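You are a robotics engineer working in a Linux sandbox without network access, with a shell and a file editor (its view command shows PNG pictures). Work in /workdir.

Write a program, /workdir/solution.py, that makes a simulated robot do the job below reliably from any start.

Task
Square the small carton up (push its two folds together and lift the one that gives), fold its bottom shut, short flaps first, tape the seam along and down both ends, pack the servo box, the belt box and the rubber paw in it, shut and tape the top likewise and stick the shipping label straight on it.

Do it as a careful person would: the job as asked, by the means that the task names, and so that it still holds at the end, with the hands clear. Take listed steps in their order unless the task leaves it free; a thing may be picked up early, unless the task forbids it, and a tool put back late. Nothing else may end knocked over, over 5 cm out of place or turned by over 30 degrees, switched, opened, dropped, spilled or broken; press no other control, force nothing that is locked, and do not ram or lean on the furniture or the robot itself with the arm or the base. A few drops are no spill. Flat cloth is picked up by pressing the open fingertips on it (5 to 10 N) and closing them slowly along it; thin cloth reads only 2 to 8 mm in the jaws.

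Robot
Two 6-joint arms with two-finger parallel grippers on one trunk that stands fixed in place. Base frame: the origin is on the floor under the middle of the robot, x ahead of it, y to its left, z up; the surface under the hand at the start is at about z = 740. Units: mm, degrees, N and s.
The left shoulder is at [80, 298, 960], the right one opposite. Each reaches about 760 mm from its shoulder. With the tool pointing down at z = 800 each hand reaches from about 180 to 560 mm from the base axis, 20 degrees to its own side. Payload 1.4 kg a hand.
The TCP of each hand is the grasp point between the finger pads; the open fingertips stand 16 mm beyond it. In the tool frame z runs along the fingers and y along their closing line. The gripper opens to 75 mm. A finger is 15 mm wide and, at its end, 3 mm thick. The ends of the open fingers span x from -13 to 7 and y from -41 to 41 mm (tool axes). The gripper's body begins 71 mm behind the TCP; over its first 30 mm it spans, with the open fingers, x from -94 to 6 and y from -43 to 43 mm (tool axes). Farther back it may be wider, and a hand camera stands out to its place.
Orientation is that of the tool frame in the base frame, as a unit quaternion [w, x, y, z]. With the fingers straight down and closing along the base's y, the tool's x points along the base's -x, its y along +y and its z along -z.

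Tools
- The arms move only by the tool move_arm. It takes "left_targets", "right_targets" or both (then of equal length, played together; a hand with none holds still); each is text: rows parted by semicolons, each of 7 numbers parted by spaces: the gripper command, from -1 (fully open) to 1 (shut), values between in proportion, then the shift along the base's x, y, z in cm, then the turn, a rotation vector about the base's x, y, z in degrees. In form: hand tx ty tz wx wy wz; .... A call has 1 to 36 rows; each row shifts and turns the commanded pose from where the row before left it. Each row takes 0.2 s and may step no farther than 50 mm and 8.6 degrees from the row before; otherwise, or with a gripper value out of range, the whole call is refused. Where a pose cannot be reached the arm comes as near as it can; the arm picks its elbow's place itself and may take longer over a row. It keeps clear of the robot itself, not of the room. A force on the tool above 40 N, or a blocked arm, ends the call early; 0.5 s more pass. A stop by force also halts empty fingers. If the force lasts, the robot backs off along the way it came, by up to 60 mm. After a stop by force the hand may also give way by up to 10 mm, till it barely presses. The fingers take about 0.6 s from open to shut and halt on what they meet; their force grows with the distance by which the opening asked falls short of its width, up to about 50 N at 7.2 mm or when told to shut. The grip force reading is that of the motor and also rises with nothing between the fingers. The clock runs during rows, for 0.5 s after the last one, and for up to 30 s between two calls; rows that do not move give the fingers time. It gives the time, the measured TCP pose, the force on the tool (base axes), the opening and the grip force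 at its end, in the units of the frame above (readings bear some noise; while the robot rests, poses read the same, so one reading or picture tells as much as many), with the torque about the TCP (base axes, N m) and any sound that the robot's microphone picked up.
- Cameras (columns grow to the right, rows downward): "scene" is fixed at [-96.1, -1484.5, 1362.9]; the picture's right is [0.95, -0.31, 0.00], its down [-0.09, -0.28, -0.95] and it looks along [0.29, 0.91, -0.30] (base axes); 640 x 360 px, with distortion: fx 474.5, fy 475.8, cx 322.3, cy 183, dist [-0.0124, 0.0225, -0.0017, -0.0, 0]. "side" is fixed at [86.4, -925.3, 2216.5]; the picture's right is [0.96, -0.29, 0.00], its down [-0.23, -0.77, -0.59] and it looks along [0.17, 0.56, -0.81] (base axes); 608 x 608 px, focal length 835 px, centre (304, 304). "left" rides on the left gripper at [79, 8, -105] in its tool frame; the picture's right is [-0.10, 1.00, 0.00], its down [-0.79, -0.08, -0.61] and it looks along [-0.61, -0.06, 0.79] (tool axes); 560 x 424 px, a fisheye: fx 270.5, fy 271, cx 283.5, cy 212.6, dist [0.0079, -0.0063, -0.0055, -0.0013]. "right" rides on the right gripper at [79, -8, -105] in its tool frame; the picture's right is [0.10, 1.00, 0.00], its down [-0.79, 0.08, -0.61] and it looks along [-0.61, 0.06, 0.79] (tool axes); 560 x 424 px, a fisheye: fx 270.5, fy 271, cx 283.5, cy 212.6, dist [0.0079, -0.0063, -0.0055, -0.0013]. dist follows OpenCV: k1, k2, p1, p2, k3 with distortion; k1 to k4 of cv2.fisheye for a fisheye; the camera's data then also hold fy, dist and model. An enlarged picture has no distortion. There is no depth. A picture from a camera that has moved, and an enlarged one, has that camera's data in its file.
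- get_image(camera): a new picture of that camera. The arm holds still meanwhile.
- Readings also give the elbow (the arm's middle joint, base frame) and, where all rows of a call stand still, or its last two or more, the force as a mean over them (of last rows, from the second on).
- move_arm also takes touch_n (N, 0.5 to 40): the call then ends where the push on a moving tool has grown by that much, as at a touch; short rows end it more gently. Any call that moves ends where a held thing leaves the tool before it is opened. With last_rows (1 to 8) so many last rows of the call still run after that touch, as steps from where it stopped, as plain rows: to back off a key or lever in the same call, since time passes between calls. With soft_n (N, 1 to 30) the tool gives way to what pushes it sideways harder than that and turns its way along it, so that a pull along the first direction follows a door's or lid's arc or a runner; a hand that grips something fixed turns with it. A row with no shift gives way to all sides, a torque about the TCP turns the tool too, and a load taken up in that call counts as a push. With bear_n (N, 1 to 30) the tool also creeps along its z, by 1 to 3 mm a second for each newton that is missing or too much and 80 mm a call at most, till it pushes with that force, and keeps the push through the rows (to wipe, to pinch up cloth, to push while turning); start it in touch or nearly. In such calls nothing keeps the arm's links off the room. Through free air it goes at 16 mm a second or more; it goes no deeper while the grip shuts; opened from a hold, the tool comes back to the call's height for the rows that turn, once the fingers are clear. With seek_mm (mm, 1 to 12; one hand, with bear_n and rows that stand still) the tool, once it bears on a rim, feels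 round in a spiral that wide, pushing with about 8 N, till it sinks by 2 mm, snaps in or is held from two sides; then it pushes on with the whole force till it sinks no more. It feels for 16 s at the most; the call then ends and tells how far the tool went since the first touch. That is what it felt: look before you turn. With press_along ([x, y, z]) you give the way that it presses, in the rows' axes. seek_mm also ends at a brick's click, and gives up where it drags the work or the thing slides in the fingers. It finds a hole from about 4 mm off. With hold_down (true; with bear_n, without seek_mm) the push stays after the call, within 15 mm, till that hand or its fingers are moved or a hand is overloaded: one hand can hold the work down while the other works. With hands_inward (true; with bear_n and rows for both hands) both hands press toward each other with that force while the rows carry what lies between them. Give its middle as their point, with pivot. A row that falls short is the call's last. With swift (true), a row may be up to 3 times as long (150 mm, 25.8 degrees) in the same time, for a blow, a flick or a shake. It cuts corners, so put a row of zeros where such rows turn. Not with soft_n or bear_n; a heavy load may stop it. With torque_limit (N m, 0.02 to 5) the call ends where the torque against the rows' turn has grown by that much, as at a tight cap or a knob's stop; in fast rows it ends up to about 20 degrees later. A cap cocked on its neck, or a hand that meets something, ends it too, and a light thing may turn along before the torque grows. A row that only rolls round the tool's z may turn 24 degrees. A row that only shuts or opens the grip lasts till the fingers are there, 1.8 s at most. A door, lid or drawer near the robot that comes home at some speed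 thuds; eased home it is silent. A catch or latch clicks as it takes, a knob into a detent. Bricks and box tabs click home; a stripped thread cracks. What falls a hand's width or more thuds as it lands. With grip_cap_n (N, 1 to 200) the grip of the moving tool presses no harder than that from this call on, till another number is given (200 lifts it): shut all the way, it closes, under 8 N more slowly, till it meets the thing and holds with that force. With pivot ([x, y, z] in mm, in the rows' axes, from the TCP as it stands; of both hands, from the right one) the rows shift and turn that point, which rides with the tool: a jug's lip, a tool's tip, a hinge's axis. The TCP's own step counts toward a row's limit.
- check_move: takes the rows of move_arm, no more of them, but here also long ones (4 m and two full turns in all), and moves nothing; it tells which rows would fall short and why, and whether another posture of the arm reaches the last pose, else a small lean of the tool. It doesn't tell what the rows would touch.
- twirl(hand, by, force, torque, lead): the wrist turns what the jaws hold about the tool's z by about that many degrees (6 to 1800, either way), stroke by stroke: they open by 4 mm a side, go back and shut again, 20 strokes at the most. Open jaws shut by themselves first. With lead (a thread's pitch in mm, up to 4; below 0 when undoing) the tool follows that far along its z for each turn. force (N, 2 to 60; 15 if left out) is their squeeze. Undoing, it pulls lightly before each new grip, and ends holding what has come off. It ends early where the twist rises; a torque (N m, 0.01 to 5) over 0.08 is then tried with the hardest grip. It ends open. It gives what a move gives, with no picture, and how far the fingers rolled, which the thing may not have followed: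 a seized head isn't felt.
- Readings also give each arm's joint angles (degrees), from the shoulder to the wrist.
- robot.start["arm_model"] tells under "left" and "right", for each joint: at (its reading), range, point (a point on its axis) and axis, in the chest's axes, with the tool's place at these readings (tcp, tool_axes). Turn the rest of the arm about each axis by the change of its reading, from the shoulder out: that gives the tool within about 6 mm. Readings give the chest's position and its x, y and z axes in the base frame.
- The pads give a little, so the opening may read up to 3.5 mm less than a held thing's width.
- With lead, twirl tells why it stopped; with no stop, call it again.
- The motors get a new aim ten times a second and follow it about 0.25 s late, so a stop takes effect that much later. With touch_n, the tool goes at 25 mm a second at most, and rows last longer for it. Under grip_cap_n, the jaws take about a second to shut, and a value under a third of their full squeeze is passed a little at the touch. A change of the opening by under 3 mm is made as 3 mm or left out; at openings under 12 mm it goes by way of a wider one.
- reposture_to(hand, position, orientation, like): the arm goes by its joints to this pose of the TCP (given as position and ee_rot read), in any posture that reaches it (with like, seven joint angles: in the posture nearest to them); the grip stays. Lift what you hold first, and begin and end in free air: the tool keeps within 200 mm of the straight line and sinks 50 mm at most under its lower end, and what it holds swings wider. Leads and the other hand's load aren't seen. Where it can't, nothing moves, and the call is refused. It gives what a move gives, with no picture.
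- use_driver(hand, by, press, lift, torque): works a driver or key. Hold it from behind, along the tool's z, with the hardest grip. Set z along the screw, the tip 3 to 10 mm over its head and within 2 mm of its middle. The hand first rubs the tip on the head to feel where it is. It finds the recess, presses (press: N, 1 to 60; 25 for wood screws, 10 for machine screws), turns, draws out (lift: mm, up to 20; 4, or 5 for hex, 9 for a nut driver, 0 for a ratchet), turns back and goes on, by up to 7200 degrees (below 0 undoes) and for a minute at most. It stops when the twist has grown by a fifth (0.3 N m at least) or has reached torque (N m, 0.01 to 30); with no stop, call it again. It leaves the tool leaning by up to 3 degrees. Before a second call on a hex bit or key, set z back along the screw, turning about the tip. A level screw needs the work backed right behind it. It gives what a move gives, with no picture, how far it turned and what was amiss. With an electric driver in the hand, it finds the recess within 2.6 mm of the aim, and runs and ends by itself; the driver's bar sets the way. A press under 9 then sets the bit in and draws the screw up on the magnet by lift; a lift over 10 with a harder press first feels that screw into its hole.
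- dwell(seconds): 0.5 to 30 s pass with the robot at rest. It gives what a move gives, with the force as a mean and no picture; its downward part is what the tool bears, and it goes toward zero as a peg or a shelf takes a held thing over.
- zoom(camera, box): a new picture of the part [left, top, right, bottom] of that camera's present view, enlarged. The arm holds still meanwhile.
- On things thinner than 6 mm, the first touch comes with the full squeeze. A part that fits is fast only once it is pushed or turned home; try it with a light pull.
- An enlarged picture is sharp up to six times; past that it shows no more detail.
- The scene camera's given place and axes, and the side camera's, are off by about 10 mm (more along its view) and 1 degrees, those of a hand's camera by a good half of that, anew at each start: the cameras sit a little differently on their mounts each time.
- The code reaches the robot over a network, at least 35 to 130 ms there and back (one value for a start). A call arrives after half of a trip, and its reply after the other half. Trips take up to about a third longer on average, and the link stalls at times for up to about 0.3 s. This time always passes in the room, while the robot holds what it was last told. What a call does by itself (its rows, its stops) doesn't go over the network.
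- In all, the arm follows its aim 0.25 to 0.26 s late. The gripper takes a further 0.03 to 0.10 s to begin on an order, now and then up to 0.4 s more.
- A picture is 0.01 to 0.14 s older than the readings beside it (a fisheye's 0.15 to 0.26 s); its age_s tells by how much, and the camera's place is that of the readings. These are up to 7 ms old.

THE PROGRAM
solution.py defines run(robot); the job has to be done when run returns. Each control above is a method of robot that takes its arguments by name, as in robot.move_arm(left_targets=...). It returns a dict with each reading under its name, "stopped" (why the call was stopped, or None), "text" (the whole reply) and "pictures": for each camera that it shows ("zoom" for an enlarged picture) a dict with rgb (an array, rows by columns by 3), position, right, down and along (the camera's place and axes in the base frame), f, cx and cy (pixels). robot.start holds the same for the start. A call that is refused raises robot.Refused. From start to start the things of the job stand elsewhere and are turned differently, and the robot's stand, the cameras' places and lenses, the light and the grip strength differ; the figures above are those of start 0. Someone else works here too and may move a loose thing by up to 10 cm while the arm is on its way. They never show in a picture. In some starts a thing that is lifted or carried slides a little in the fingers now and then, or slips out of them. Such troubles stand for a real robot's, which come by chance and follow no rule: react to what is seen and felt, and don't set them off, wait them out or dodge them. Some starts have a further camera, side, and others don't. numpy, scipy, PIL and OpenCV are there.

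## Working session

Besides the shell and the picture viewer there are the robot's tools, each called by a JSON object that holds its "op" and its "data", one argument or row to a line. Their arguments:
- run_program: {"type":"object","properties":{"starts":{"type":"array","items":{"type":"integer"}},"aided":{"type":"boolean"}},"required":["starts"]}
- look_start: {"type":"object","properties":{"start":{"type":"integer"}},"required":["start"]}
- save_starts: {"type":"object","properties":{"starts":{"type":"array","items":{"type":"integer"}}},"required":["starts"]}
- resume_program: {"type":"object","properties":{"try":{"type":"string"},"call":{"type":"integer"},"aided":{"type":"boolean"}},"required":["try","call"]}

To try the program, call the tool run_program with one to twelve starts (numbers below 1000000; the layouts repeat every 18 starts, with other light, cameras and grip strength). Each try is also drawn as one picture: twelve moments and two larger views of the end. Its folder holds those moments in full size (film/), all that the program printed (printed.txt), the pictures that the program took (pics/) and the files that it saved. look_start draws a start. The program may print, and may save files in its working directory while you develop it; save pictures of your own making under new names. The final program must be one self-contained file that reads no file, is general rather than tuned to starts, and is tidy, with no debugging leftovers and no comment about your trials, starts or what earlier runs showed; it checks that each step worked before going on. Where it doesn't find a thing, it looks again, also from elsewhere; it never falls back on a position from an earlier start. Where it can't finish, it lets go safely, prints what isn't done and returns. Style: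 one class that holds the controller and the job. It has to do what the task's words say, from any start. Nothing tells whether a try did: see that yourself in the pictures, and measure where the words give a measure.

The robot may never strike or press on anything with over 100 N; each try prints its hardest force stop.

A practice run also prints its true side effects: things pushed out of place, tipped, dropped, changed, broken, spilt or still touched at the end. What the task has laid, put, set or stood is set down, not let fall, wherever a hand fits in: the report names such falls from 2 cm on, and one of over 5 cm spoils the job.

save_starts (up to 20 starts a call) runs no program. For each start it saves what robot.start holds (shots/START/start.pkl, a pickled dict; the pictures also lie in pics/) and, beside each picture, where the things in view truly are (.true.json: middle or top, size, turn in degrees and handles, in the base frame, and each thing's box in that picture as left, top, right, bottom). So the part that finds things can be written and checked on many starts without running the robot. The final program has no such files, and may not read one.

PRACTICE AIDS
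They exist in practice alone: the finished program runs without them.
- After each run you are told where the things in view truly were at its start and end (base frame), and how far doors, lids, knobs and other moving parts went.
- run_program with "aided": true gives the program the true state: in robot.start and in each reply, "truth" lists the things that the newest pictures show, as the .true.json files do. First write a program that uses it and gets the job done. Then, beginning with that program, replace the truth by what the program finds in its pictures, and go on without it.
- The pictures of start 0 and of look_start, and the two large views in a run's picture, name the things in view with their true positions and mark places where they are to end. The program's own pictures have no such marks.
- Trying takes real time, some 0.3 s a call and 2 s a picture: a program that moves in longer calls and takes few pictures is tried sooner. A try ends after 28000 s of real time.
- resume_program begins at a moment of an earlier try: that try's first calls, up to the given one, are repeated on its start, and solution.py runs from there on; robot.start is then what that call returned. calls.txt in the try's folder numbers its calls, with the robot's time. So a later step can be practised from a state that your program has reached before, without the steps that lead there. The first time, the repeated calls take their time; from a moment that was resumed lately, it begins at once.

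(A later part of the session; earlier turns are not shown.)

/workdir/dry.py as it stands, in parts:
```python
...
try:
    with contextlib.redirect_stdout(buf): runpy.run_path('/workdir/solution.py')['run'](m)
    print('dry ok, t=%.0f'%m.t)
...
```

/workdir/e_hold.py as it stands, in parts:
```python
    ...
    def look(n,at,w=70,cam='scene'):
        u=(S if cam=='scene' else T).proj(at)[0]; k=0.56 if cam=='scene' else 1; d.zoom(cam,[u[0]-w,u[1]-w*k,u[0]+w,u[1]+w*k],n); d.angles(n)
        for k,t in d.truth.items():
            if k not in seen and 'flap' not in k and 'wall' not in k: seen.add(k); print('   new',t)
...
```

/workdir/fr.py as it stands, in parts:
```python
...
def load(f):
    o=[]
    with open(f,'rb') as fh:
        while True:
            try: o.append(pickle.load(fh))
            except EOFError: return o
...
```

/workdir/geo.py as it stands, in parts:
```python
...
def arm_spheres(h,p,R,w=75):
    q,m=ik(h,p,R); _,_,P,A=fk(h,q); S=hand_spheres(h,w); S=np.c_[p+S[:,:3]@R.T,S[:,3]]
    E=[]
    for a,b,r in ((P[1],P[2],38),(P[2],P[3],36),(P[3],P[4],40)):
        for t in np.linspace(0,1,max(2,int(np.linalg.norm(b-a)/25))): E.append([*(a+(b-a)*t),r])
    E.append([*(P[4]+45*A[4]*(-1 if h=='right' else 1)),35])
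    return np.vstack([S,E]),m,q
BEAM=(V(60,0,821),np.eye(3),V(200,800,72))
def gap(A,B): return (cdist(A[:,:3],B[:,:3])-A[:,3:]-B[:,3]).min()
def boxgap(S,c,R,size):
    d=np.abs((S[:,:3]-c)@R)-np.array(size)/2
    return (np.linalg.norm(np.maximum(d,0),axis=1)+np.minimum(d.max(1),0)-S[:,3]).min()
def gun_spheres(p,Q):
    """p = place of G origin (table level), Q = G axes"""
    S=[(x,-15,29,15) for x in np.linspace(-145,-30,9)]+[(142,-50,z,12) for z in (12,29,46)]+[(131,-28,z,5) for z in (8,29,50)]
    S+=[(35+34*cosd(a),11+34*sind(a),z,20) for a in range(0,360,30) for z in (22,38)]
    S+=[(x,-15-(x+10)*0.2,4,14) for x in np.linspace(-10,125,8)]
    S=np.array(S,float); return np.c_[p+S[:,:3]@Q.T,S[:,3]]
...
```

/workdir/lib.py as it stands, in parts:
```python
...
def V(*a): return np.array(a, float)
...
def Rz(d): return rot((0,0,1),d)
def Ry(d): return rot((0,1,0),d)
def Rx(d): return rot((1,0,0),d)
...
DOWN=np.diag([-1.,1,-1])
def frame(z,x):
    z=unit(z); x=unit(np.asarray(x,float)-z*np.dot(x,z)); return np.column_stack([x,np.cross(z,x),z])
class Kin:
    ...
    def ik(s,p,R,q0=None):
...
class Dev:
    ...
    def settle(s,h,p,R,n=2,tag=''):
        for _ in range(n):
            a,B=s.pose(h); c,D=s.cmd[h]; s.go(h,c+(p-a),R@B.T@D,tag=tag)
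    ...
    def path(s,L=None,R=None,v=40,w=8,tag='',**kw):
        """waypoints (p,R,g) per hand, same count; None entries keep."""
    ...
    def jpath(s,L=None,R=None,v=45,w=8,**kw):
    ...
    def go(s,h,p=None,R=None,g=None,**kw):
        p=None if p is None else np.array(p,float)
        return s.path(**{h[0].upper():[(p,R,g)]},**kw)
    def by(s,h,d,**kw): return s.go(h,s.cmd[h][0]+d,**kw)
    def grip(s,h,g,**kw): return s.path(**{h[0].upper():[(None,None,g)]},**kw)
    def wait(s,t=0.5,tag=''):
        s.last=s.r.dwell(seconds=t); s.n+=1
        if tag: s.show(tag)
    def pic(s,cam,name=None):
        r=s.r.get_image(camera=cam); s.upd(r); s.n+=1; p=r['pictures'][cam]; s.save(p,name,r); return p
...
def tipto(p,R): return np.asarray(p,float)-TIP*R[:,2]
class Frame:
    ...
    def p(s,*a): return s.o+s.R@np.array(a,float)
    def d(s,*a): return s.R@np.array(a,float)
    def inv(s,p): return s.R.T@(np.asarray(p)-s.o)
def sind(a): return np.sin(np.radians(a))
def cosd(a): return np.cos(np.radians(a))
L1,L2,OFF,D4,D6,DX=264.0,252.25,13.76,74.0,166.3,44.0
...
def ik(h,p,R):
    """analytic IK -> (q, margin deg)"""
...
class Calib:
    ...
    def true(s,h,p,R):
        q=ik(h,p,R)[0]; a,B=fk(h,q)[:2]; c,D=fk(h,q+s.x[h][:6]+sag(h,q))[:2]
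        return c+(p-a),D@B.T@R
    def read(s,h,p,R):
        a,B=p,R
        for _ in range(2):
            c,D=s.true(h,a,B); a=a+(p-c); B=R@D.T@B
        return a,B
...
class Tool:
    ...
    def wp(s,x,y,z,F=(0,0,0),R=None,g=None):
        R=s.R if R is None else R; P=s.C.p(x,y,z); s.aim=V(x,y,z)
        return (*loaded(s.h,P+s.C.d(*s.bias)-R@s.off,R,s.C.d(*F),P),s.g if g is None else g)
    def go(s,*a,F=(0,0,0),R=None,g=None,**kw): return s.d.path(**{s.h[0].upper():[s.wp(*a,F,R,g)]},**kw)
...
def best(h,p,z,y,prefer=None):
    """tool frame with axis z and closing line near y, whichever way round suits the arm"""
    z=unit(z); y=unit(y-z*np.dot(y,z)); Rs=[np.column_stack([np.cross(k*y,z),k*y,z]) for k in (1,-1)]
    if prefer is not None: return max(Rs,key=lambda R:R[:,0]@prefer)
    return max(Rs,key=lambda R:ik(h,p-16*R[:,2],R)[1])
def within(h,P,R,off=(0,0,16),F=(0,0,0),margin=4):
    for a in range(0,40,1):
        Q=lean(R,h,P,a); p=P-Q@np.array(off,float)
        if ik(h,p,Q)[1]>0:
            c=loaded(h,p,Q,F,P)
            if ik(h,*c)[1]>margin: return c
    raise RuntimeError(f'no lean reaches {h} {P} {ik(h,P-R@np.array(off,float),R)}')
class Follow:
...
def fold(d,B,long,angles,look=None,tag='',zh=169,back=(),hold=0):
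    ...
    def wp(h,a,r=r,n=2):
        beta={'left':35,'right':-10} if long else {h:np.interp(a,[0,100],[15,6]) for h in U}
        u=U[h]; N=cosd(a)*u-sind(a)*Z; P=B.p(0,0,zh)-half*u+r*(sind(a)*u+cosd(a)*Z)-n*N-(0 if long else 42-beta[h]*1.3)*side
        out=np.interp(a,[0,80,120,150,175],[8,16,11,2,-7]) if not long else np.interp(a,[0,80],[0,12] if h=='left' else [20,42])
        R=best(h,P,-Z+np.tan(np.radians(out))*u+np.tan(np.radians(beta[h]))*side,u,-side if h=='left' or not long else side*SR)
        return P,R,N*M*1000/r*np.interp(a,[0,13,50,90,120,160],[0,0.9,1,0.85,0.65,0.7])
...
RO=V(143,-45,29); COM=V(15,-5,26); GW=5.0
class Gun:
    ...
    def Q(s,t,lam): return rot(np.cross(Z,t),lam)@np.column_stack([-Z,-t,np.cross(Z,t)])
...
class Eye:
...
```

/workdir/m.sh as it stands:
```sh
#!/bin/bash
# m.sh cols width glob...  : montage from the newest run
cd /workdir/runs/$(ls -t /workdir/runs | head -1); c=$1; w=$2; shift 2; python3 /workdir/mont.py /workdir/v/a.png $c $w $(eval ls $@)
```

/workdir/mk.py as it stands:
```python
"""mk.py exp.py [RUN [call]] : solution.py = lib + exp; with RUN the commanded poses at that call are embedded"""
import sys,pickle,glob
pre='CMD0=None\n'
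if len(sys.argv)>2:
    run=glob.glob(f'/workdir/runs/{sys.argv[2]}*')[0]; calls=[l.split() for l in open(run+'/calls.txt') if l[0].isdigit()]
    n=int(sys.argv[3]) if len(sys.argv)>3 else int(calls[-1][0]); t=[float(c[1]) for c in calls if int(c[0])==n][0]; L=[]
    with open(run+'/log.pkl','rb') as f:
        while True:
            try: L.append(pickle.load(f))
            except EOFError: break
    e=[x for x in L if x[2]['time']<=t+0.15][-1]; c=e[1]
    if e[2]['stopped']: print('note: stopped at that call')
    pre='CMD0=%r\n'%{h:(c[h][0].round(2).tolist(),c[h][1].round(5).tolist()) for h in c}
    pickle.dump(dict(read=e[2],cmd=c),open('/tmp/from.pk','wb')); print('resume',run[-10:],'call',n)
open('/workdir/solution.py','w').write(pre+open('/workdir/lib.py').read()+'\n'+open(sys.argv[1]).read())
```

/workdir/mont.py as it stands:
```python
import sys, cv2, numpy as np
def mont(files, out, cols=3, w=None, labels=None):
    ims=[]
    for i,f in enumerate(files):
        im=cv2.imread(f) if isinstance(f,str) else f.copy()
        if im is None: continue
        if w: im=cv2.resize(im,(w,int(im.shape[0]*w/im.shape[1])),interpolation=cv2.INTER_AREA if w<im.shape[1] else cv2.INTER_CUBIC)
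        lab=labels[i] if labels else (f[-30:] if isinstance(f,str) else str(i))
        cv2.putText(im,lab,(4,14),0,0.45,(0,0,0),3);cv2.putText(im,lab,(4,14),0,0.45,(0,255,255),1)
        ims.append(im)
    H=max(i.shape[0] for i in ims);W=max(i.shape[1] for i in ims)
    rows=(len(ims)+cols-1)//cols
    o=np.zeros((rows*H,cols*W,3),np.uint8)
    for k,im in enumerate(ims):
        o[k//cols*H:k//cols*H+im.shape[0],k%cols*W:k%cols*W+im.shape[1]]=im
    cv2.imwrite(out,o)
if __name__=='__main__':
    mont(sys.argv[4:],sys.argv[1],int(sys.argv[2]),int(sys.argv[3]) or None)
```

View /workdir/v/a.png

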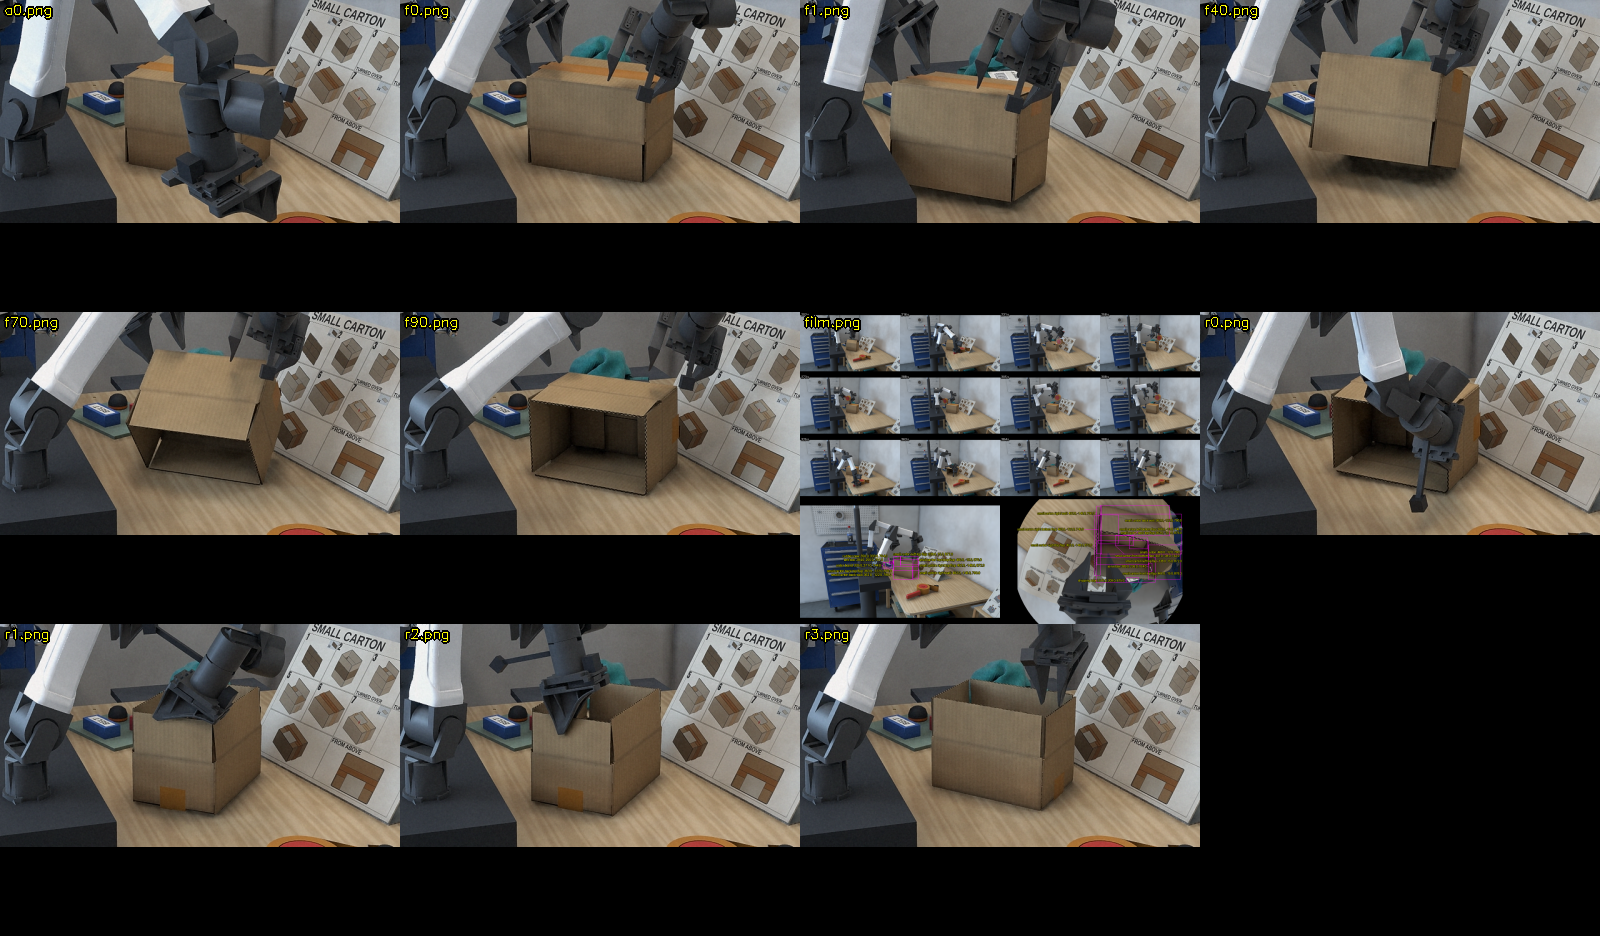

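```bash
cd /workdir; cat > st2.py <<'E'
CMD0=None
exec(open('/workdir/geo.py').read())
class D: pass
def gunsph(P,Q): return gun_spheres(P-Q@RO,Q)
def tape(B,H,tau=15):
    g=Gun(None,tau,x=-42); t=B.d(-1,0,0)
    RL=best('left',B.p(-60,0,H+55),B.d(0.7,0,-1),B.d(0,1,0),B.d(-1,0,0)); R2=best('left',B.p(-60,55,H+55),B.d(0.45,-0.8,-1),B.d(0,1,0),B.d(-1,0,0))
    try:
        L1=within('left',B.p(-40,0,H),RL,F=(0,0,-15)); L2=within('left',B.p(-60,55,H),R2,F=(0,0,-14))
    except RuntimeError: return None
    l1=arm_spheres('left',tipto(B.p(-40,0,H),RL),RL,30)[0]; l2=arm_spheres('left',tipto(B.p(-60,55,H),R2),R2,0)[0]
    out=[]
    for x,z,lam,F,l in [(145,-30,-5,(0,0,0),l1),(125,-30,-5,B.d(-6,0,0),l1),(114,12,-5,(0,0,0),l1),(75,12,-5,(0,0,-9),l1),(22,12,20,(0,0,-9),l2),(-40,12,42,(0,0,-9),l2),(-100,12,52,(0,0,-9),l2),(-130,12,52,(0,0,0),l2),(-126,-18,52,B.d(5,0,0),l2),(-126,-53,52,B.d(5,0,0),l2),(-126,-53,32,B.d(3,0,0),l2),(-150,-45,32,(0,0,0),l2)]:
        P=B.p(x,0,H+z); Q=g.Q(t,lam); c=g.wp(P,Q,F); m=ik('right',*c[:2])[1]
        S,m2,q=arm_spheres('right',P+Q@(g.GP-RO),Q@g.Rg,22); G=gunsph(P,Q)
        out.append((min(m,m2),gap(S,l),gap(G,l),boxgap(S,*BEAM),boxgap(G,*BEAM),(G[:,2]-G[:,3]).min()-740))
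    return np.array(out)
if __name__=='__main__':
  for H in (175,100):
    print('H',H,' margin armgap gungap beamArm beamGun low')
    for yaw in (-30,-42,-55):
        for c in ((390,-20),(420,-20),(450,-20),(390,-65),(420,-65),(450,-65),(420,-110)):
            o=tape(Frame((*c,740),yaw),H); print(yaw,c,None if o is None else (o.min(0).round().astype(int).tolist(),o.argmin(0).tolist()))
E
python3 st2.py
```

```text
H 175  margin armgap gungap beamArm beamGun low
-30 (390, -20) ([32, 75, 22, 65, 76, 107], [1, 4, 5, 0, 11, 9])
-30 (420, -20) ([31, 75, 22, 65, 103, 107], [1, 4, 5, 0, 9, 9])
-30 (450, -20) ([30, 75, 22, 65, 125, 107], [1, 4, 5, 0, 9, 9])
-30 (390, -65) ([26, 75, 22, 65, 76, 107], [1, 4, 5, 0, 11, 9])
-30 (420, -65) ([26, 75, 22, 65, 103, 107], [1, 4, 5, 0, 9, 9])
-30 (450, -65) ([26, 75, 22, 65, 125, 107], [1, 4, 5, 0, 9, 9])
-30 (420, -110) ([21, 75, 22, 65, 103, 107], [9, 4, 5, 0, 9, 9])
-42 (390, -20) ([29, 40, 8, 65, 92, 107], [8, 7, 7, 0, 11, 9])
-42 (420, -20) ([34, 32, -1, 65, 119, 107], [8, 7, 7, 0, 9, 9])
-42 (450, -20) ([38, 26, -5, 65, 143, 107], [8, 7, 8, 0, 9, 9])
-42 (390, -65) ([29, 71, 22, 65, 92, 107], [8, 7, 5, 0, 11, 9])
-42 (420, -65) ([34, 62, 22, 65, 119, 107], [8, 7, 5, 0, 9, 9])
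-42 (450, -65) ([35, 52, 20, 65, 143, 107], [1, 7, 7, 0, 9, 9])
-42 (420, -110) ([29, 75, 22, 65, 119, 107], [1, 4, 5, 0, 9, 9])
-55 (390, -20) ([20, -29, -49, 65, 116, 107], [8, 7, 7, 0, 11, 9])
-55 (420, -20) ([24, -35, -44, 65, 145, 107], [8, 8, 8, 0, 9, 9])
-55 (450, -20) ([28, -34, -42, 65, 171, 107], [8, 9, 9, 0, 9, 9])
-55 (390, -65) ([21, -1, -32, 65, 116, 107], [9, 7, 8, 0, 11, 9])
-55 (420, -65) ([25, -8, -39, 65, 145, 107], [9, 7, 9, 0, 9, 9])
-55 (450, -65) ([29, -16, -35, 65, 171, 107], [8, 9, 9, 0, 9, 9])
-55 (420, -110) ([26, 9, -7, 65, 145, 107], [8, 7, 9, 0, 9, 9])
H 100  margin armgap gungap beamArm beamGun low
-30 (390, -20) ([29, 75, 22, 25, 33, 32], [9, 4, 5, 9, 9, 9])
-30 (420, -20) ([27, 75, 22, 29, 60, 32], [9, 4, 5, 9, 9, 9])
-30 (450, -20) ([25, 75, 22, 47, 83, 32], [9, 4, 5, 9, 9, 9])
-30 (390, -65) ([21, 75, 22, 25, 33, 32], [10, 4, 5, 9, 9, 9])
-30 (420, -65) ([22, 75, 22, 29, 60, 32], [10, 4, 5, 9, 9, 9])
-30 (450, -65) ([20, 75, 22, 47, 83, 32], [9, 4, 5, 9, 9, 9])
-30 (420, -110) ([13, 75, 22, 29, 60, 32], [9, 4, 5, 9, 9, 9])
-42 (390, -20) ([29, 44, 10, 25, 55, 32], [8, 7, 7, 9, 9, 9])
-42 (420, -20) ([34, 38, 5, 32, 83, 32], [9, 7, 7, 9, 9, 9])
-42 (450, -20) ([38, 33, 0, 51, 105, 32], [9, 7, 7, 9, 9, 9])
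-42 (390, -65) ([29, 75, 22, 25, 55, 32], [9, 4, 5, 9, 9, 9])
-42 (420, -65) ([34, 71, 22, 32, 83, 32], [9, 7, 5, 9, 9, 9])
-42 (450, -65) ([32, 63, 22, 51, 105, 32], [9, 7, 5, 9, 9, 9])
-42 (420, -110) ([25, 75, 22, 32, 83, 32], [10, 4, 5, 9, 9, 9])
-55 (390, -20) ([20, -26, -33, 26, 87, 32], [8, 7, 7, 9, 9, 9])
-55 (420, -20) ([24, -31, -33, 42, 116, 32], [9, 7, 7, 9, 9, 9])
-55 (450, -20) ([28, -40, -41, 65, 142, 32], [8, 7, 6, 0, 9, 9])
-55 (390, -65) ([21, 5, -24, 26, 87, 32], [9, 7, 7, 9, 9, 9])
-55 (420, -65) ([25, -5, -33, 42, 116, 32], [8, 7, 7, 9, 9, 9])
-55 (450, -65) ([29, -17, -47, 65, 142, 32], [8, 7, 8, 0, 9, 9])
-55 (420, -110) ([26, 17, -18, 42, 116, 32], [8, 7, 7, 9, 9, 9])
```

```bash
cd /workdir; cat > st3.py <<'E'
CMD0=None
exec(open('/workdir/geo.py').read())
def clear(S,B):
    X=(S[:,:3]-B.o)@B.R; r=S[:,3]; dz=np.maximum(X[:,2]-175,0)
    dx=108-np.abs(X[:,0]); dy=73-np.abs(X[:,1])
    f=lambda d: np.where(dz>0,np.hypot(dz,d)*np.where((d<0)&(dz<r),-1,1),d)-r
    e=np.minimum(f(dx),f(dy)); return e.min(),e.argmin(),len(S)
def place(B,x,y,w=50,z=35):
    out=[]
    for flip in (1,-1):
        for a in range(-30,36,5):
            for b in range(-12,13,4):
                R=B.R@Rx(b)@Ry(a)@frame(-Z,V(flip,0,0)); p=B.p(x,y,z); S,m,q=arm_spheres('left',p,R,w)
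                if m>6: c=clear(S,B); out.append((round(c[0]),flip,a,b,round(m),c[1]-c[2]))
    return max(out) if out else None
for c,yaw in (((415,-60),-42),((400,-30),-35),((385,-10),-33),((400,-60),-132),((400,-20),-132),((400,0),-90)):
    B=Frame((*c,740),yaw); print(c,yaw,[place(B,*p) for p in ((0,-38),(0,38),(25,22),(-25,22),(25,-22),(-25,-22),(-38,30),(38,30))])
E
python3 st3.py; python3 - <<'E'
import json,glob
for s in range(18):
    T={}
    for f in glob.glob(f'/workdir/shots/{s}/pics/*.true.json'):
        for t in json.load(open(f))['things']: T[t['name']]=t
    print(s,*[f"{k[:5]} {[int(x) for x in T[k]['centre'][:2]]} {int(T[k]['yaw'])}" if k in T else k[:5]+'?' for k in ('order board','belt box','servo box','rubber paw','shipping label','label feeder','small carton')])
E
```

```text
(415, -60) -42 [(-2, -1, -5, -8, 7, np.int64(-24)), (-2, -1, -5, 12, 7, np.int64(-24)), (6, -1, -15, 12, 24, np.int64(-24)), (-18, -1, 0, 12, 11, np.int64(-24)), (6, -1, -15, 0, 24, np.int64(-24)), (-18, -1, 0, 4, 8, np.int64(-24)), (-31, -1, 0, 12, 22, np.int64(-24)), (8, -1, -20, 12, 31, np.int64(-73))]
(400, -30) -35 [(-2, -1, -5, -8, 33, np.int64(-24)), (-2, -1, -5, 12, 30, np.int64(-24)), (6, -1, -15, 12, 43, np.int64(-24)), (-8, -1, 5, 12, 14, np.int64(-24)), (6, -1, -15, 0, 43, np.int64(-24)), (-8, -1, 5, 4, 14, np.int64(-24)), (-10, -1, 10, 12, 8, np.int64(-24)), (7, -1, -20, 12, 48, np.int64(-23))]
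(385, -10) -33 [(-2, -1, 0, -8, 30, np.int64(-1)), (-2, -1, -5, 12, 36, np.int64(-24)), (6, -1, -15, 12, 49, np.int64(-24)), (-8, -1, 5, 12, 22, np.int64(-24)), (6, -1, -15, 0, 51, np.int64(-24)), (-8, -1, 5, 4, 22, np.int64(-24)), (-10, -1, 10, 12, 17, np.int64(-24)), (7, -1, -20, 12, 57, np.int64(-23))]
(400, -60) -132 [(1, -1, 0, -12, 11, np.int64(-1)), (2, 1, 0, 12, 28, np.int64(-103)), (6, 1, -15, 12, 30, np.int64(-1)), (6, 1, 15, 12, 26, np.int64(-24)), (6, 1, -15, 0, 31, np.int64(-90)), (6, 1, 15, 0, 26, np.int64(-24)), (8, 1, 20, 12, 26, np.int64(-74)), (8, -1, -20, 12, 36, np.int64(-74))]
(400, -20) -132 [(0, 1, 0, -12, 21, np.int64(-1)), (2, 1, 0, 12, 32, np.int64(-103)), (6, 1, -15, 12, 34, np.int64(-1)), (6, 1, 15, 12, 30, np.int64(-24)), (6, 1, -15, 0, 35, np.int64(-90)), (6, 1, 15, 0, 30, np.int64(-24)), (8, 1, 20, 12, 30, np.int64(-74)), (8, -1, -20, 12, 32, np.int64(-74))]
(400, 0) -90 [(1, -1, 0, -12, 21, np.int64(-1)), (2, -1, 0, 12, 42, np.int64(-96)), (6, -1, -15, 12, 60, np.int64(-24)), (-3, -1, 10, 8, 30, np.int64(-1)), (6, -1, -15, 0, 50, np.int64(-24)), (-5, -1, 10, 4, 31, np.int64(-1)), (-6, -1, 15, 12, 30, np.int64(-1)), (8, -1, -20, 12, 63, np.int64(-73))]
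0 order [335, 271] 111 belt  [294, 255] 109 servo [389, 236] 114 rubbe [350, 333] -69 shipp [541, 209] -98 label [567, 205] -98 small [419, -71] -84
1 order [373, 183] 77 belt  [330, 193] 75 servo [398, 124] 80 rubbe [419, 226] -103 shipp [556, 227] -91 label [582, 227] -91 small [496, -90] -97
2 order? belt  [352, 130] 145 servo [440, 171] 150 rubbe [352, 226] -33 shipp [552, 205] -90 label? small [511, -93] -179
3 order [445, 210] 171 belt  [438, 167] 169 servo [502, 239] 174 rubbe [399, 254] -9 shipp [602, 256] -90 label [628, 256] -90 small [519, -22] -100
4 order [396, 305] 91 belt  [352, 305] 89 servo [435, 254] 94 rubbe [431, 358] -89 shipp [585, 303] -91 label [611, 303] -91 small [509, 44] -93
5 order [378, 265] -90 belt  [422, 265] -92 servo [340, 317] -87 rubbe [342, 213] 90 shipp [536, 204] -105 label? small?
6 order [383, 272] 66 belt  [343, 290] 64 servo [397, 209] 69 rubbe [437, 305] -114 shipp [577, 179] -95 label [603, 176] -95 small [481, -59] -98
7 order [431, 261] -94 belt  [475, 258] -96 servo [396, 315] -91 rubbe [391, 212] 86 shipp [657, 262] -120 label? small [489, -31] -83
8 order [438, 334] 75 belt  [395, 345] 73 servo [461, 274] 78 rubbe [486, 375] -105 shipp [642, 326] -92 label [668, 325] -92 small?
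9 order [443, 334] -9 belt  [450, 377] -11 servo [386, 305] -6 rubbe [489, 290] 171 shipp [634, 329] -93 label [660, 328] -93 small [492, 29] -93
10 order [329, 161] -176 belt  [332, 118] -178 servo [379, 203] -173 rubbe [275, 194] 4 shipp [532, 199] -113 label? small [418, -88] -109
11 order [372, 187] 95 belt  [328, 183] 93 servo [414, 138] 98 rubbe [403, 242] -85 shipp [560, 187] -85 label? small?
12 order [459, 270] -95 belt  [503, 267] -97 servo [426, 325] -92 rubbe [419, 222] 85 shipp [645, 190] -92 label [671, 189] -92 small?
13 order [381, 245] 75 belt  [338, 256] 73 servo [404, 185] 78 rubbe [429, 286] -105 shipp [559, 215] -64 label [582, 226] -64 small [450, -66] -80
14 order [420, 221] -86 belt  [464, 225] -88 servo [378, 270] -83 rubbe [388, 167] 94 shipp [567, 206] -92 label [593, 205] -92 small [509, -70] -68
15 order [416, 243] -89 belt  [460, 244] -91 servo [377, 294] -86 rubbe [381, 190] 91 shipp [586, 211] -72 label? small [447, -85] -97
16 order [343, 358] 4 belt  [340, 402] 2 servo [294, 316] 7 rubbe [397, 326] -176 shipp [507, 308] -87 label [533, 310] -87 small [433, 27] -89
17 order [413, 367] 84 belt  [369, 372] 82 servo [446, 312] 87 rubbe [454, 416] -96 shipp [601, 333] -114 label? small [496, 32] -106
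```

```bash
cd /workdir; tail -14 runs/051_start0/calls.txt | cut -c1-100; python3 - <<'E'
import json,glob,pickle,cv2,numpy as np
T={}
for f in glob.glob('/workdir/shots/0/pics/*.true.json'):
    for t in json.load(open(f))['things']: T[t['name']]=t
for k,t in T.items():
    if 'flap' not in k and 'wall' not in k: print(t)
E
python3 mont.py v/a.png 2 640 shots/0/pics/000_left.png shots/9/pics/000_left.png
```

```text
232 366.2 s move_arm
233 366.3 s zoom
234 372.8 s move_arm
235 372.9 s zoom
236 374.4 s move_arm
237 375.8 s move_arm
238 378.1 s move_arm
239 378.2 s zoom
240 379.2 s move_arm
241 383.8 s move_arm
242 385.0 s move_arm
243 386.0 s move_arm
244 387.5 s move_arm
245 387.6 s zoom
{'name': 'small carton', 'centre': [419.0, -71.0, 742.0], 'size': [220.0, 96.0, 4.0], 'yaw': -84.0, 'tilt': 0, 'foot_top_z': [740.0, 743.0], 'box': [107, 139, 144, 200]}
{'name': 'servo box', 'centre': [389.0, 236.0, 764.0], 'size': [62.0, 44.0, 32.0], 'yaw': 114.0, 'tilt': 0, 'foot_top_z': [748.0, 780.0], 'box': [219, 108, 284, 171]}
{'name': 'small carton inside', 'top': [377.0, -75.0, 818.0], 'size': [208.0, 138.0], 'yaw': -84.0}
{'name': 'belt box', 'centre': [294.0, 255.0, 761.0], 'size': [90.0, 40.0, 26.0], 'yaw': 109.0, 'tilt': 0, 'foot_top_z': [748.0, 774.0], 'box': [206, 25, 302, 96]}
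{'name': 'rubber paw', 'centre': [350.0, 333.0, 764.0], 'size': [44.0, 44.0, 33.0], 'yaw': -69.0, 'tilt': 0, 'foot_top_z': [748.0, 781.0], 'box': [307, 76, 348, 116]}
{'name': 'shipping label', 'centre': [541.0, 209.0, 815.0], 'size': [76.0, 114.0, 0.0], 'yaw': -98.0, 'tilt': 0, 'foot_top_z': [814.0, 816.0], 'box': [223, 227, 280, 287]}
{'name': 'order board', 'centre': [335.0, 271.0, 744.0], 'size': [200.0, 160.0, 8.0], 'yaw': 111.0, 'tilt': 0, 'foot_top_z': [740.0, 748.0], 'box': [160, -3, 377, 177]}
{'name': 'label feeder', 'centre': [567.0, 205.0, 777.0], 'size': [120.0, 118.0, 75.0], 'yaw': -98.0, 'tilt': 0, 'foot_top_z': [740.0, 815.0], 'box': [222, 213, 295, 296]}
```

View /workdir/v/a.png

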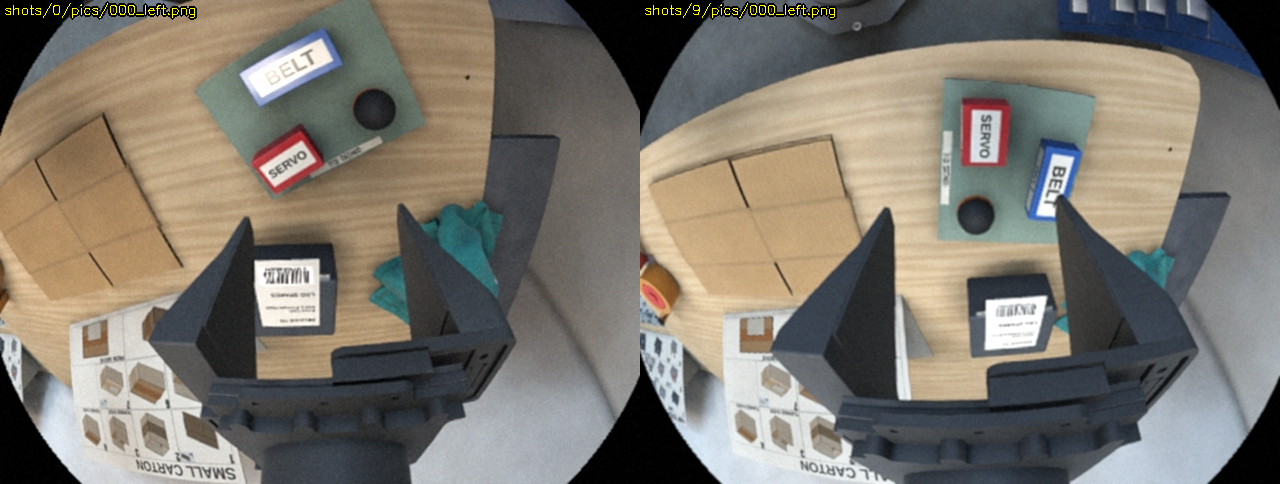

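```bash
cd /workdir; cat >> lib.py <<'E'
def mid2(d,plan):
    if not d.last['text']: return plan
    T=d.truth; t=T['small carton']; a=T['left wall']['now']; o=np.array(t['centre'])+Rz(t['yaw'])@V(76*cosd(a),-76*sind(a),0)
    return Frame((o[0]-2,o[1],740),t['yaw']-(a-90)/2)
def pack(d,B,name,x,y,a,b,off,w,look):
    t=d.truth[name]; T=Ry(a)@frame(-Z,V(1,0,0)); op=lambda w: 1-w/37.5
    I=max([Frame((t['centre'][0]-2,t['centre'][1],740),t['yaw']+k) for k in (range(0,360,30) if 'paw' in name else (0,180))],key=lambda I:ik('left',I.p(0,0,32),I.R@T)[1])
    R=I.R@T; p=I.p(off,0,32); d.jpath(L=[(p+V(0,0,90),R,op(w+22))]); d.pic('left',name[:4]+'0'); d.go('left',p+V(0,0,45)); d.settle('left',p+V(0,0,45),R,1); d.by('left',V(0,0,-45),v=15); d.settle('left',p,R,1)
    d.wait(0.5); f0=np.array(d.last['left_mean force']); d.grip('left',1,grip_cap_n=20,tag='grip'); hz=d.pose('left')[0][2]-748; d.by('left',V(0,0,120)); d.wait(0.5); print('  load',np.array(d.last['left_mean force'])-f0,d.last['left_width'],hz)
    R=B.R@Rx(b)@T; W=lambda z,k: within('left',B.p(x+off,y*k,z),B.R@Rx(b*k)@T,(0,0,0))
    d.jpath(L=[within('left',V(*p[:2],970),I.R@T,(0,0,0)),W(225,0.3)]); d.path(L=[W(160,0.4),W(110,0.7)],v=25); d.settle('left',*W(110,0.7),1); e=d.cmd['left'][0]-W(110,0.7)[0]; look(name[:4]+'1')
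    for z in (70,hz+9):
        d.path(L=[(W(z,1)[0]+e,W(z,1)[1])],v=12); print('   ',B.inv(d.pose('left')[0]),B.R.T@d.last['left_wrist_force'])
    d.settle('left',*W(hz+8,1),1); look(name[:4]+'2'); d.grip('left',op(w+12),grip_cap_n=200)
    d.path(L=[W(110,1),W(160,0.4),W(215,0.3)],v=25); look(name[:4]+'3'); print(name,B.inv(np.array(d.truth[name]['centre'])-V(2,0,0)),d.truth[name]['yaw'],d.truth[name]['tilt'])
E
cat > e.py <<'E'
def run(robot):
    d=Dev(robot); look=Eye(d); lk=lambda n: look(n,V(400,-70,880),90,'side'); B=mid2(d,Frame((402,-80,740),-133))
    p,R=d.cmd['right']; d.go('right',p-50*R[:,2],v=15); d.jpath(R=[(V(300,-380,930),DOWN)])
    pack(d,B,'belt box',3,38,-15,12,19,40,lk); B=mid2(d,B)
    pack(d,B,'servo box',22,-22,-15,0,0,44,lk); B=mid2(d,B)
    pack(d,B,'rubber paw',-38,-24,20,0,0,44,lk); B=mid2(d,B)
    d.jpath(L=[(V(330,250,950),DOWN)])
    def pose(c,phi,up=0):
        F=Frame((*c[:2],740),phi); R=F.R@frame(V(0,sind(15),-cosd(15)),V(0,-1,0)); return F.p(111,-22,158+up),R
    phi=np.degrees(np.arctan2(B.R[1,0],B.R[0,0])); print(B.o,phi)
    d.jpath(R=[(*pose(B.o,phi,50),0.2)]); d.settle('right',*pose(B.o,phi,50),1); d.by('right',V(0,0,-50),v=15); d.settle('right',*pose(B.o,phi),1); d.grip('right',1,tag='grip'); e=d.cmd['right'][0]-pose(B.o,phi)[0]
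    W=V(415,-62); d.path(R=[(w[0]+e,w[1]) for w in (pose(B.o,phi,4),pose(W,-88,4),pose(W,-38,4),pose(W,-38))],v=12,w=4,tag='yaw'); d.grip('right',0.2); d.by('right',V(0,0,45)); lk('y')
    B=mid2(d,Frame((*W,740),-40)); print(B.o); ls=lambda n: look(n,V(415,-60,830),100)
    fold(d,B,False,[-22,0,15,30,45,60,75,90,105,120,135,150,162,172],ls,'s',zh=98,back=(150,130,110,85,60),hold=2); ls('sx')
    B=mid2(d,B)
    fold(d,B,True,[-22,0,15,30,45,60,75,85],None,'l',zh=98,back=(65,45),hold=3); ls('lx')
E
python3 mk.py e.py 051 239 && python3 dry.py 0 051_start0/r2.pkl -g
```

```text
resume 051_start0 call 239
DRY FAIL RuntimeError('no lean reaches left [ 413.7 -207.8  965. ] (array([ 50.8,  66. ,  13.8,  86.3,  83.3, 141.1]), np.float64(-179.23225887655173))')
   474 pack(d,B,'belt box',3,38,-15,12,19,40,lk); B=mid2(d,B)
   465 d.jpath(L=[within('left',V(*p[:2],970),I.R@T,(0,0,0)),W(225,0.3)]); d.path(L=[W(160,0.4),W(110,0.7)],v=25); d.settle('left',*W(110,0.7),1); e=d.cmd['l
   464 R=B.R@Rx(b)@T; W=lambda z,k: within('left',B.p(x+off,y*k,z),B.R@Rx(b*k)@T,(0,0,0))
   356 raise RuntimeError(f'no lean reaches {h} {P} {ik(h,P-R@np.array(off,float),R)}')
call: armgap lowL lowR marginL marginR beam
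0: 269 182 146 19 24 65 | 1: 312 182 174 19 24 65 | 2: 466 102 174 21 24 65 | 3: 468 57 174 40 24 65 | 4: 471 57 174 45 24 65 | 5: 473 13 174 43 24 65 | 6: 475 13 174 43 24 65 | 7: 475 13 174 43 24 65 | 8: 465 53 174 27 24 65
```

```bash
cd /workdir; sed -i "s#runpy.run_path('/workdir/solution.py')#runpy.run_path('/workdir/solution.py',{'DRY':1})#" dry.py; sed -i "s#    if not d.last\['text'\]: return plan#    if 'DRY' in globals(): return plan#; s#a=T\['left wall'\]\['now'\]; o=np.array(t\['centre'\])+Rz(t\['yaw'\])@V(76\*cosd(a),-76#a=180-T['back wall']['now']; o=np.array(t['centre'])+Rz(t['yaw'])@V(76*cosd(a),-76#" lib.py; python3 mk.py e.py 051 239 && python3 dry.py 0 051_start0/r2.pkl -g
```

```text
resume 051_start0 call 239
dry ok, t=123
call: armgap lowL lowR marginL marginR beam
0: 269 182 146 19 24 65 | 1: 312 182 174 19 24 65 | 2: 466 102 174 21 24 65 | 3: 468 57 174 40 24 65 | 4: 471 57 174 45 24 65 | 5: 473 13 174 43 24 65 | 6: 475 13 174 43 24 65 | 7: 475 13 174 43 24 65 | 8: 465 53 174 27 24 65 | 9: 209 171 174 8 24 65 | 10: 188 105 174 8 24 65 | 11: 188 105 174 23 24 65 | 12: 188 66 174 26 24 65 | 13: 197 29 174 29 24 65 | 14: 208 28 174 29 24 65 | 15: 208 21 174 29 24 65 | 16: 186 41 174 8 24 65 | 17: 223 104 174 9 24 65 | 18: 454 59 174 28 24 65 | 19: 456 59 174 32 24 65 | 20: 456 14 174 35 24 65 | 21: 456 14 174 40 24 65 | 22: 456 15 174 40 24 65 | 23: 454 55 174 18 24 65 | 24: 216 174 174 5 24 65 | 25: 200 104 174 6 24 65 | 26: 203 104 174 18 24 65 | 27: 205 63 174 20 24 65 | 28: 217 26 174 28 24 65 | 29: 227 25 174 29 24 65 | 30: 227 25 174 29 24 65 | 31: 200 44 174 6 24 65 | 32: 241 105 174 9 24 65 | 33: 524 60 174 40 24 65 | 34: 526 60 174 40 24 65 | 35: 528 15 174 40 24 65 | 36: 530 15 174 40 24 65 | 37: 530 16 174 40 24 65 | 38: 522 56 174 37 24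 65 | 39: 202 175 174 7 24 65 | 40: 195 98 174 6 24 65 | 41: 209 98 174 13 24 65 | 42: 213 58 174 16 24 65 | 43: 233 21 174 24 24 65 | 44: 238 20 174 24 24 65 | 45: 238 19 174 24 24 65 | 46: 195 39 174 5 24 65 | 47: 246 182 174 7 24 65 | 48: 284 182 177 19 23 65 | 49: 284 182 182 19 23 65 | 50: 283 182 142 19 25 65 | 51: 284 182 142 19 34 65 | 52: 284 182 142 19 34 65 | 53: 283 182 145 19 29 65 | 54: 287 182 145 19 30 65 | 55: 286 182 167 19 19 65 | 56: 145 182 182 16 9 65 | 57: 149 144 144 16 12 65 | 58: 133 146 146 16 21 65 | 59: 101 151 142 17 17 65 | 60: 110 145 136 17 13 65 | 61: 121 131 128 18 11 65 | 62: 125 117 119 18 11 65 | 63: 124 105 110 19 12 65 | 64: 113 95 100 20 16 65 | 65: 99 87 91 20 21 65 | 66: 84 80 82 20 26 65 | 67: 62 72 72 20 32 65 | 68: 47 66 66 20 38 65 | 69: 33 62 62 20 42 65 | 70: 23 60 60 17 46 65 | 71: 22 63 61 19 37 65 | 72: 38 78 71 19 30 65 | 73: 65 92 86 20 24 65 | 74: 81 110 105 20 18 65 | 75: 100 129 125 20 17 65 | 76: 115 145 142 19 4 65 | 77: 112 175 177 27 7 65 | 78: 151 158 154 54 36 65 | 79: 111 160 156 61 43 65 | 80: 53 153 161 60 45 65 | 81: 62 143 151 58 56 65 | 82: 70 133 134 57 52 65 | 83: 66 120 118 57 49 65 | 84: 62 109 103 59 46 65 | 85: 55 102 98 61 47 65 | 86: 48 113 108 61 48 65 | 87: 63 157 152 61 55 65 | 88: 86 167 162 53 52 65
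```

{"op": "resume_program", "data": {
  "try": "051_start0",
  "call": 239,
  "aided": true
}}

```text
start 0: the program ran to its end; ended at 429 s after 36 calls; force stops 1, the hardest at 40 N; side effects: none; picture: runs/052_start0/film.png
truly, at the start (base frame, mm): small carton middle [419.0, -71.0, 742.0], turned -84.0 degrees; servo box middle [389.0, 236.0, 764.0], turned 114.0 degrees; small carton inside top [377.0, -75.0, 818.0], turned -84.0 degrees; belt box middle [294.0, 255.0, 761.0], turned 109.0 degrees; rubber paw middle [350.0, 333.0, 764.0], turned -69.0 degrees; shipping label middle [541.0, 209.0, 815.0], turned -98.0 degrees; order board middle [335.0, 271.0, 744.0], turned 111.0 degrees; small carton left bottom flap middle [334.0, -45.0, 748.0], turned to 0.0 degrees (shut 90.0, open 0.0); small carton front bottom flap middle [333.0, -80.0, 742.0], turned to 0.0 degrees (shut 90.0, open 0.0); small carton left wall middle [416.0, -36.0, 748.0], turned to 2.0 degrees (shut 90.0, open 0.0); small carton back bottom flap middle [348.0, -229.0, 751.0], turned to 0.0 degrees (shut 90.0, open 0.0); label feeder middle [567.0, 205.0, 777.0], turned -98.0 degrees; small carton right bottom flap middle [356.0, -264.0, 744.0], turned to -0.0 degrees (shut 90.0, open 0.0); small carton back wall middle [434.0, -221.0, 751.0], turned to 178.0 degrees (shut 90.0, open 0.0); small carton left top flap middle [498.0, -28.0, 748.0], turned to 0.0 degrees (shut 90.0, open 0.0); small carton front top flap middle [505.0, -63.0, 742.0], turned to 0.0 degrees (shut 90.0, open 0.0)
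truly, at the end (base frame, mm): small carton middle [410.0, 88.0, 790.0], turned -151.0 degrees; servo box middle [377.0, 286.0, 764.0], turned 119.0 degrees; small carton inside top [372.0, 158.0, 752.0], turned -151.0 degrees; belt box middle [375.0, 130.0, 762.0], turned -149.0 degrees; rubber paw middle [331.0, 371.0, 764.0], turned -62.0 degrees; shipping label middle [544.0, 208.0, 823.0], turned -98.0 degrees; small carton front top flap middle [411.0, 87.0, 876.0], turned to 5.6 degrees (shut 90.0, open 0.0); small carton right top flap middle [275.0, 96.0, 877.0], turned to -0.5 degrees (shut 90.0, open 0.0); red tape gun middle [395.0, -494.0, 769.0], turned 17.0 degrees; small carton right wall middle [273.0, 100.0, 794.0], turned to 87.4 degrees (shut 90.0, open 0.0); small carton left top flap middle [472.0, 204.0, 877.0], turned to -1.2 degrees (shut 90.0, open 0.0); small carton back top flap middle [333.0, 216.0, 885.0], turned to -1.3 degrees (shut 90.0, open 0.0); small carton front bottom flap middle [391.0, 124.0, 744.0], turned to 90.2 degrees (shut 90.0, open 0.0); small carton right bottom flap middle [304.0, 122.0, 750.0], turned to 89.9 degrees (shut 90.0, open 0.0); small carton left wall middle [469.0, 208.0, 794.0], turned to 87.4 degrees (shut 90.0, open 0.0); small carton left bottom flap middle [435.0, 191.0, 750.0], turned to 89.9 degrees (shut 90.0, open 0.0)
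truly, parts that move: small carton left bottom flap turns from 90 (shut) to 0 (open) degrees: 0 at the start, 0 to 93 on the way, 89.9 at the end; small carton front bottom flap turns from 90 (shut) to 0 (open) degrees: 0 at the start, 0 to 90.3 on the way, 90.2 at the end; small carton left wall turns from 90 (shut) to 0 (open) degrees: 2 at the start, 2 to 87.4 on the way, 87.4 at the end; small carton back bottom flap turns from 90 (shut) to 0 (open) degrees: 0 at the start, 0 to 90.5 on the way, 90.2 at the end; small carton right bottom flap turns from 90 (shut) to 0 (open) degrees: -0 at the start, -0 to 98.3 on the way, 89.9 at the end; small carton back wall turns from 90 (shut) to 0 (open) degrees: 178 at the start, 92.6 to 178 on the way, 92.6 at the end; small carton left top flap turns from 90 (shut) to 0 (open) degrees: 0 at the start, -7.4 to 0 on the way, -1.2 at the end; small carton front top flap turns from 90 (shut) to 0 (open) degrees: 0 at the start, 0 to 6.4 on the way, 5.6 at the end
grip t=391.9 | l p[284.2 273.8 769.5] e[-1.4 -3.6  8.2] er[-1.8 -0.5  0.7] F[ 0.   1.  -0.3] w39.2
  load [ 0.3 -0.2 -2.8] 39.2 21.54072949402564
belt1 walls L/R/B 87.4 87.4 92.6 | b LRFB 90.0 95.1 90.2 90.3 | t LRFB -1.4 -0.6 4.7 1.3 | [461.0, -135.0, 790.0] -135.0 90 call 18
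   new {'name': 'red tape gun', 'centre': [395.0, -494.0, 769.0], 'size': [307.0, 125.0, 58.0], 'yaw': 17.0, 'tilt': 0, 'foot_top_z': [740.0, 798.0], 'handles': [[311.0, -538.0, 769.0]]}
   new {'name': 'label feeder', 'centre': [567.0, 205.0, 777.0], 'size': [120.0, 118.0, 75.0], 'yaw': -98.0, 'tilt': 0, 'foot_top_z': [740.0, 815.0]}
    [23.5 35.6 73.3] [0.7 0.7 0. ]
    [22.9 38.9 41. ] [ 0.8 -4.3  1.5]
belt2 walls L/R/B 87.4 87.4 92.6 | b LRFB 90.0 95.1 90.2 90.3 | t LRFB -1.4 -0.6 4.8 1.2 | [464.0, -138.0, 790.0] -135.0 89 call 22
   new {'name': 'small carton inside', 'top': [409.0, -83.0, 749.0], 'size': [208.0, 138.0], 'yaw': -135.0}
belt3 walls L/R/B 87.4 87.4 92.6 | b LRFB 90.0 95.1 90.2 90.3 | t LRFB -1.4 -0.6 5.2 1.2 | [469.0, -143.0, 790.0] -137.0 90 call 25
belt box [ 7.1 48.7 19. ] -136.0 3
 t=415.8 | l p[395.5 217.9 810.6] e[ 11.1 -31.5  30.3] er[-7.1 -3.9  0. ] F[-0.5 -0.8 -0.6] w65.9 STOP stopped in row 1 (left hand): the force on the tool passed its limit at 40 N (the readings are from after the stop); the commanded pose is now the measured one
grip t=422.9 | l p[415.  227.6 787.7] e[ 35.9 -10.9  38.9] er[-1.1 -8.9 -1.3] F[-1.6 -1.5 10. ] w0.0
  load [  5.3   2.6 -12.5] 0.0 39.656831849776154
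 t=429.1 | l p[407.2 -36.4 967.6] e[14.8 64.1  2.6] er[  6.7  -9.5 -19.8] F[ 3.1 -2.7  0.9] w0.0 STOP left hand out of reach, approached as far as the arm can: row 16 (row 16: joint 4 at its end (1 is at the shoulder); short by 24.0 mm and 7.0 degrees)
```

```bash
cd /workdir; ./m.sh 4 400 '[bs]*.png'; python3 mont.py v/b.png 4 400 runs/052_start0/film/*
```

```text
(no output)
```

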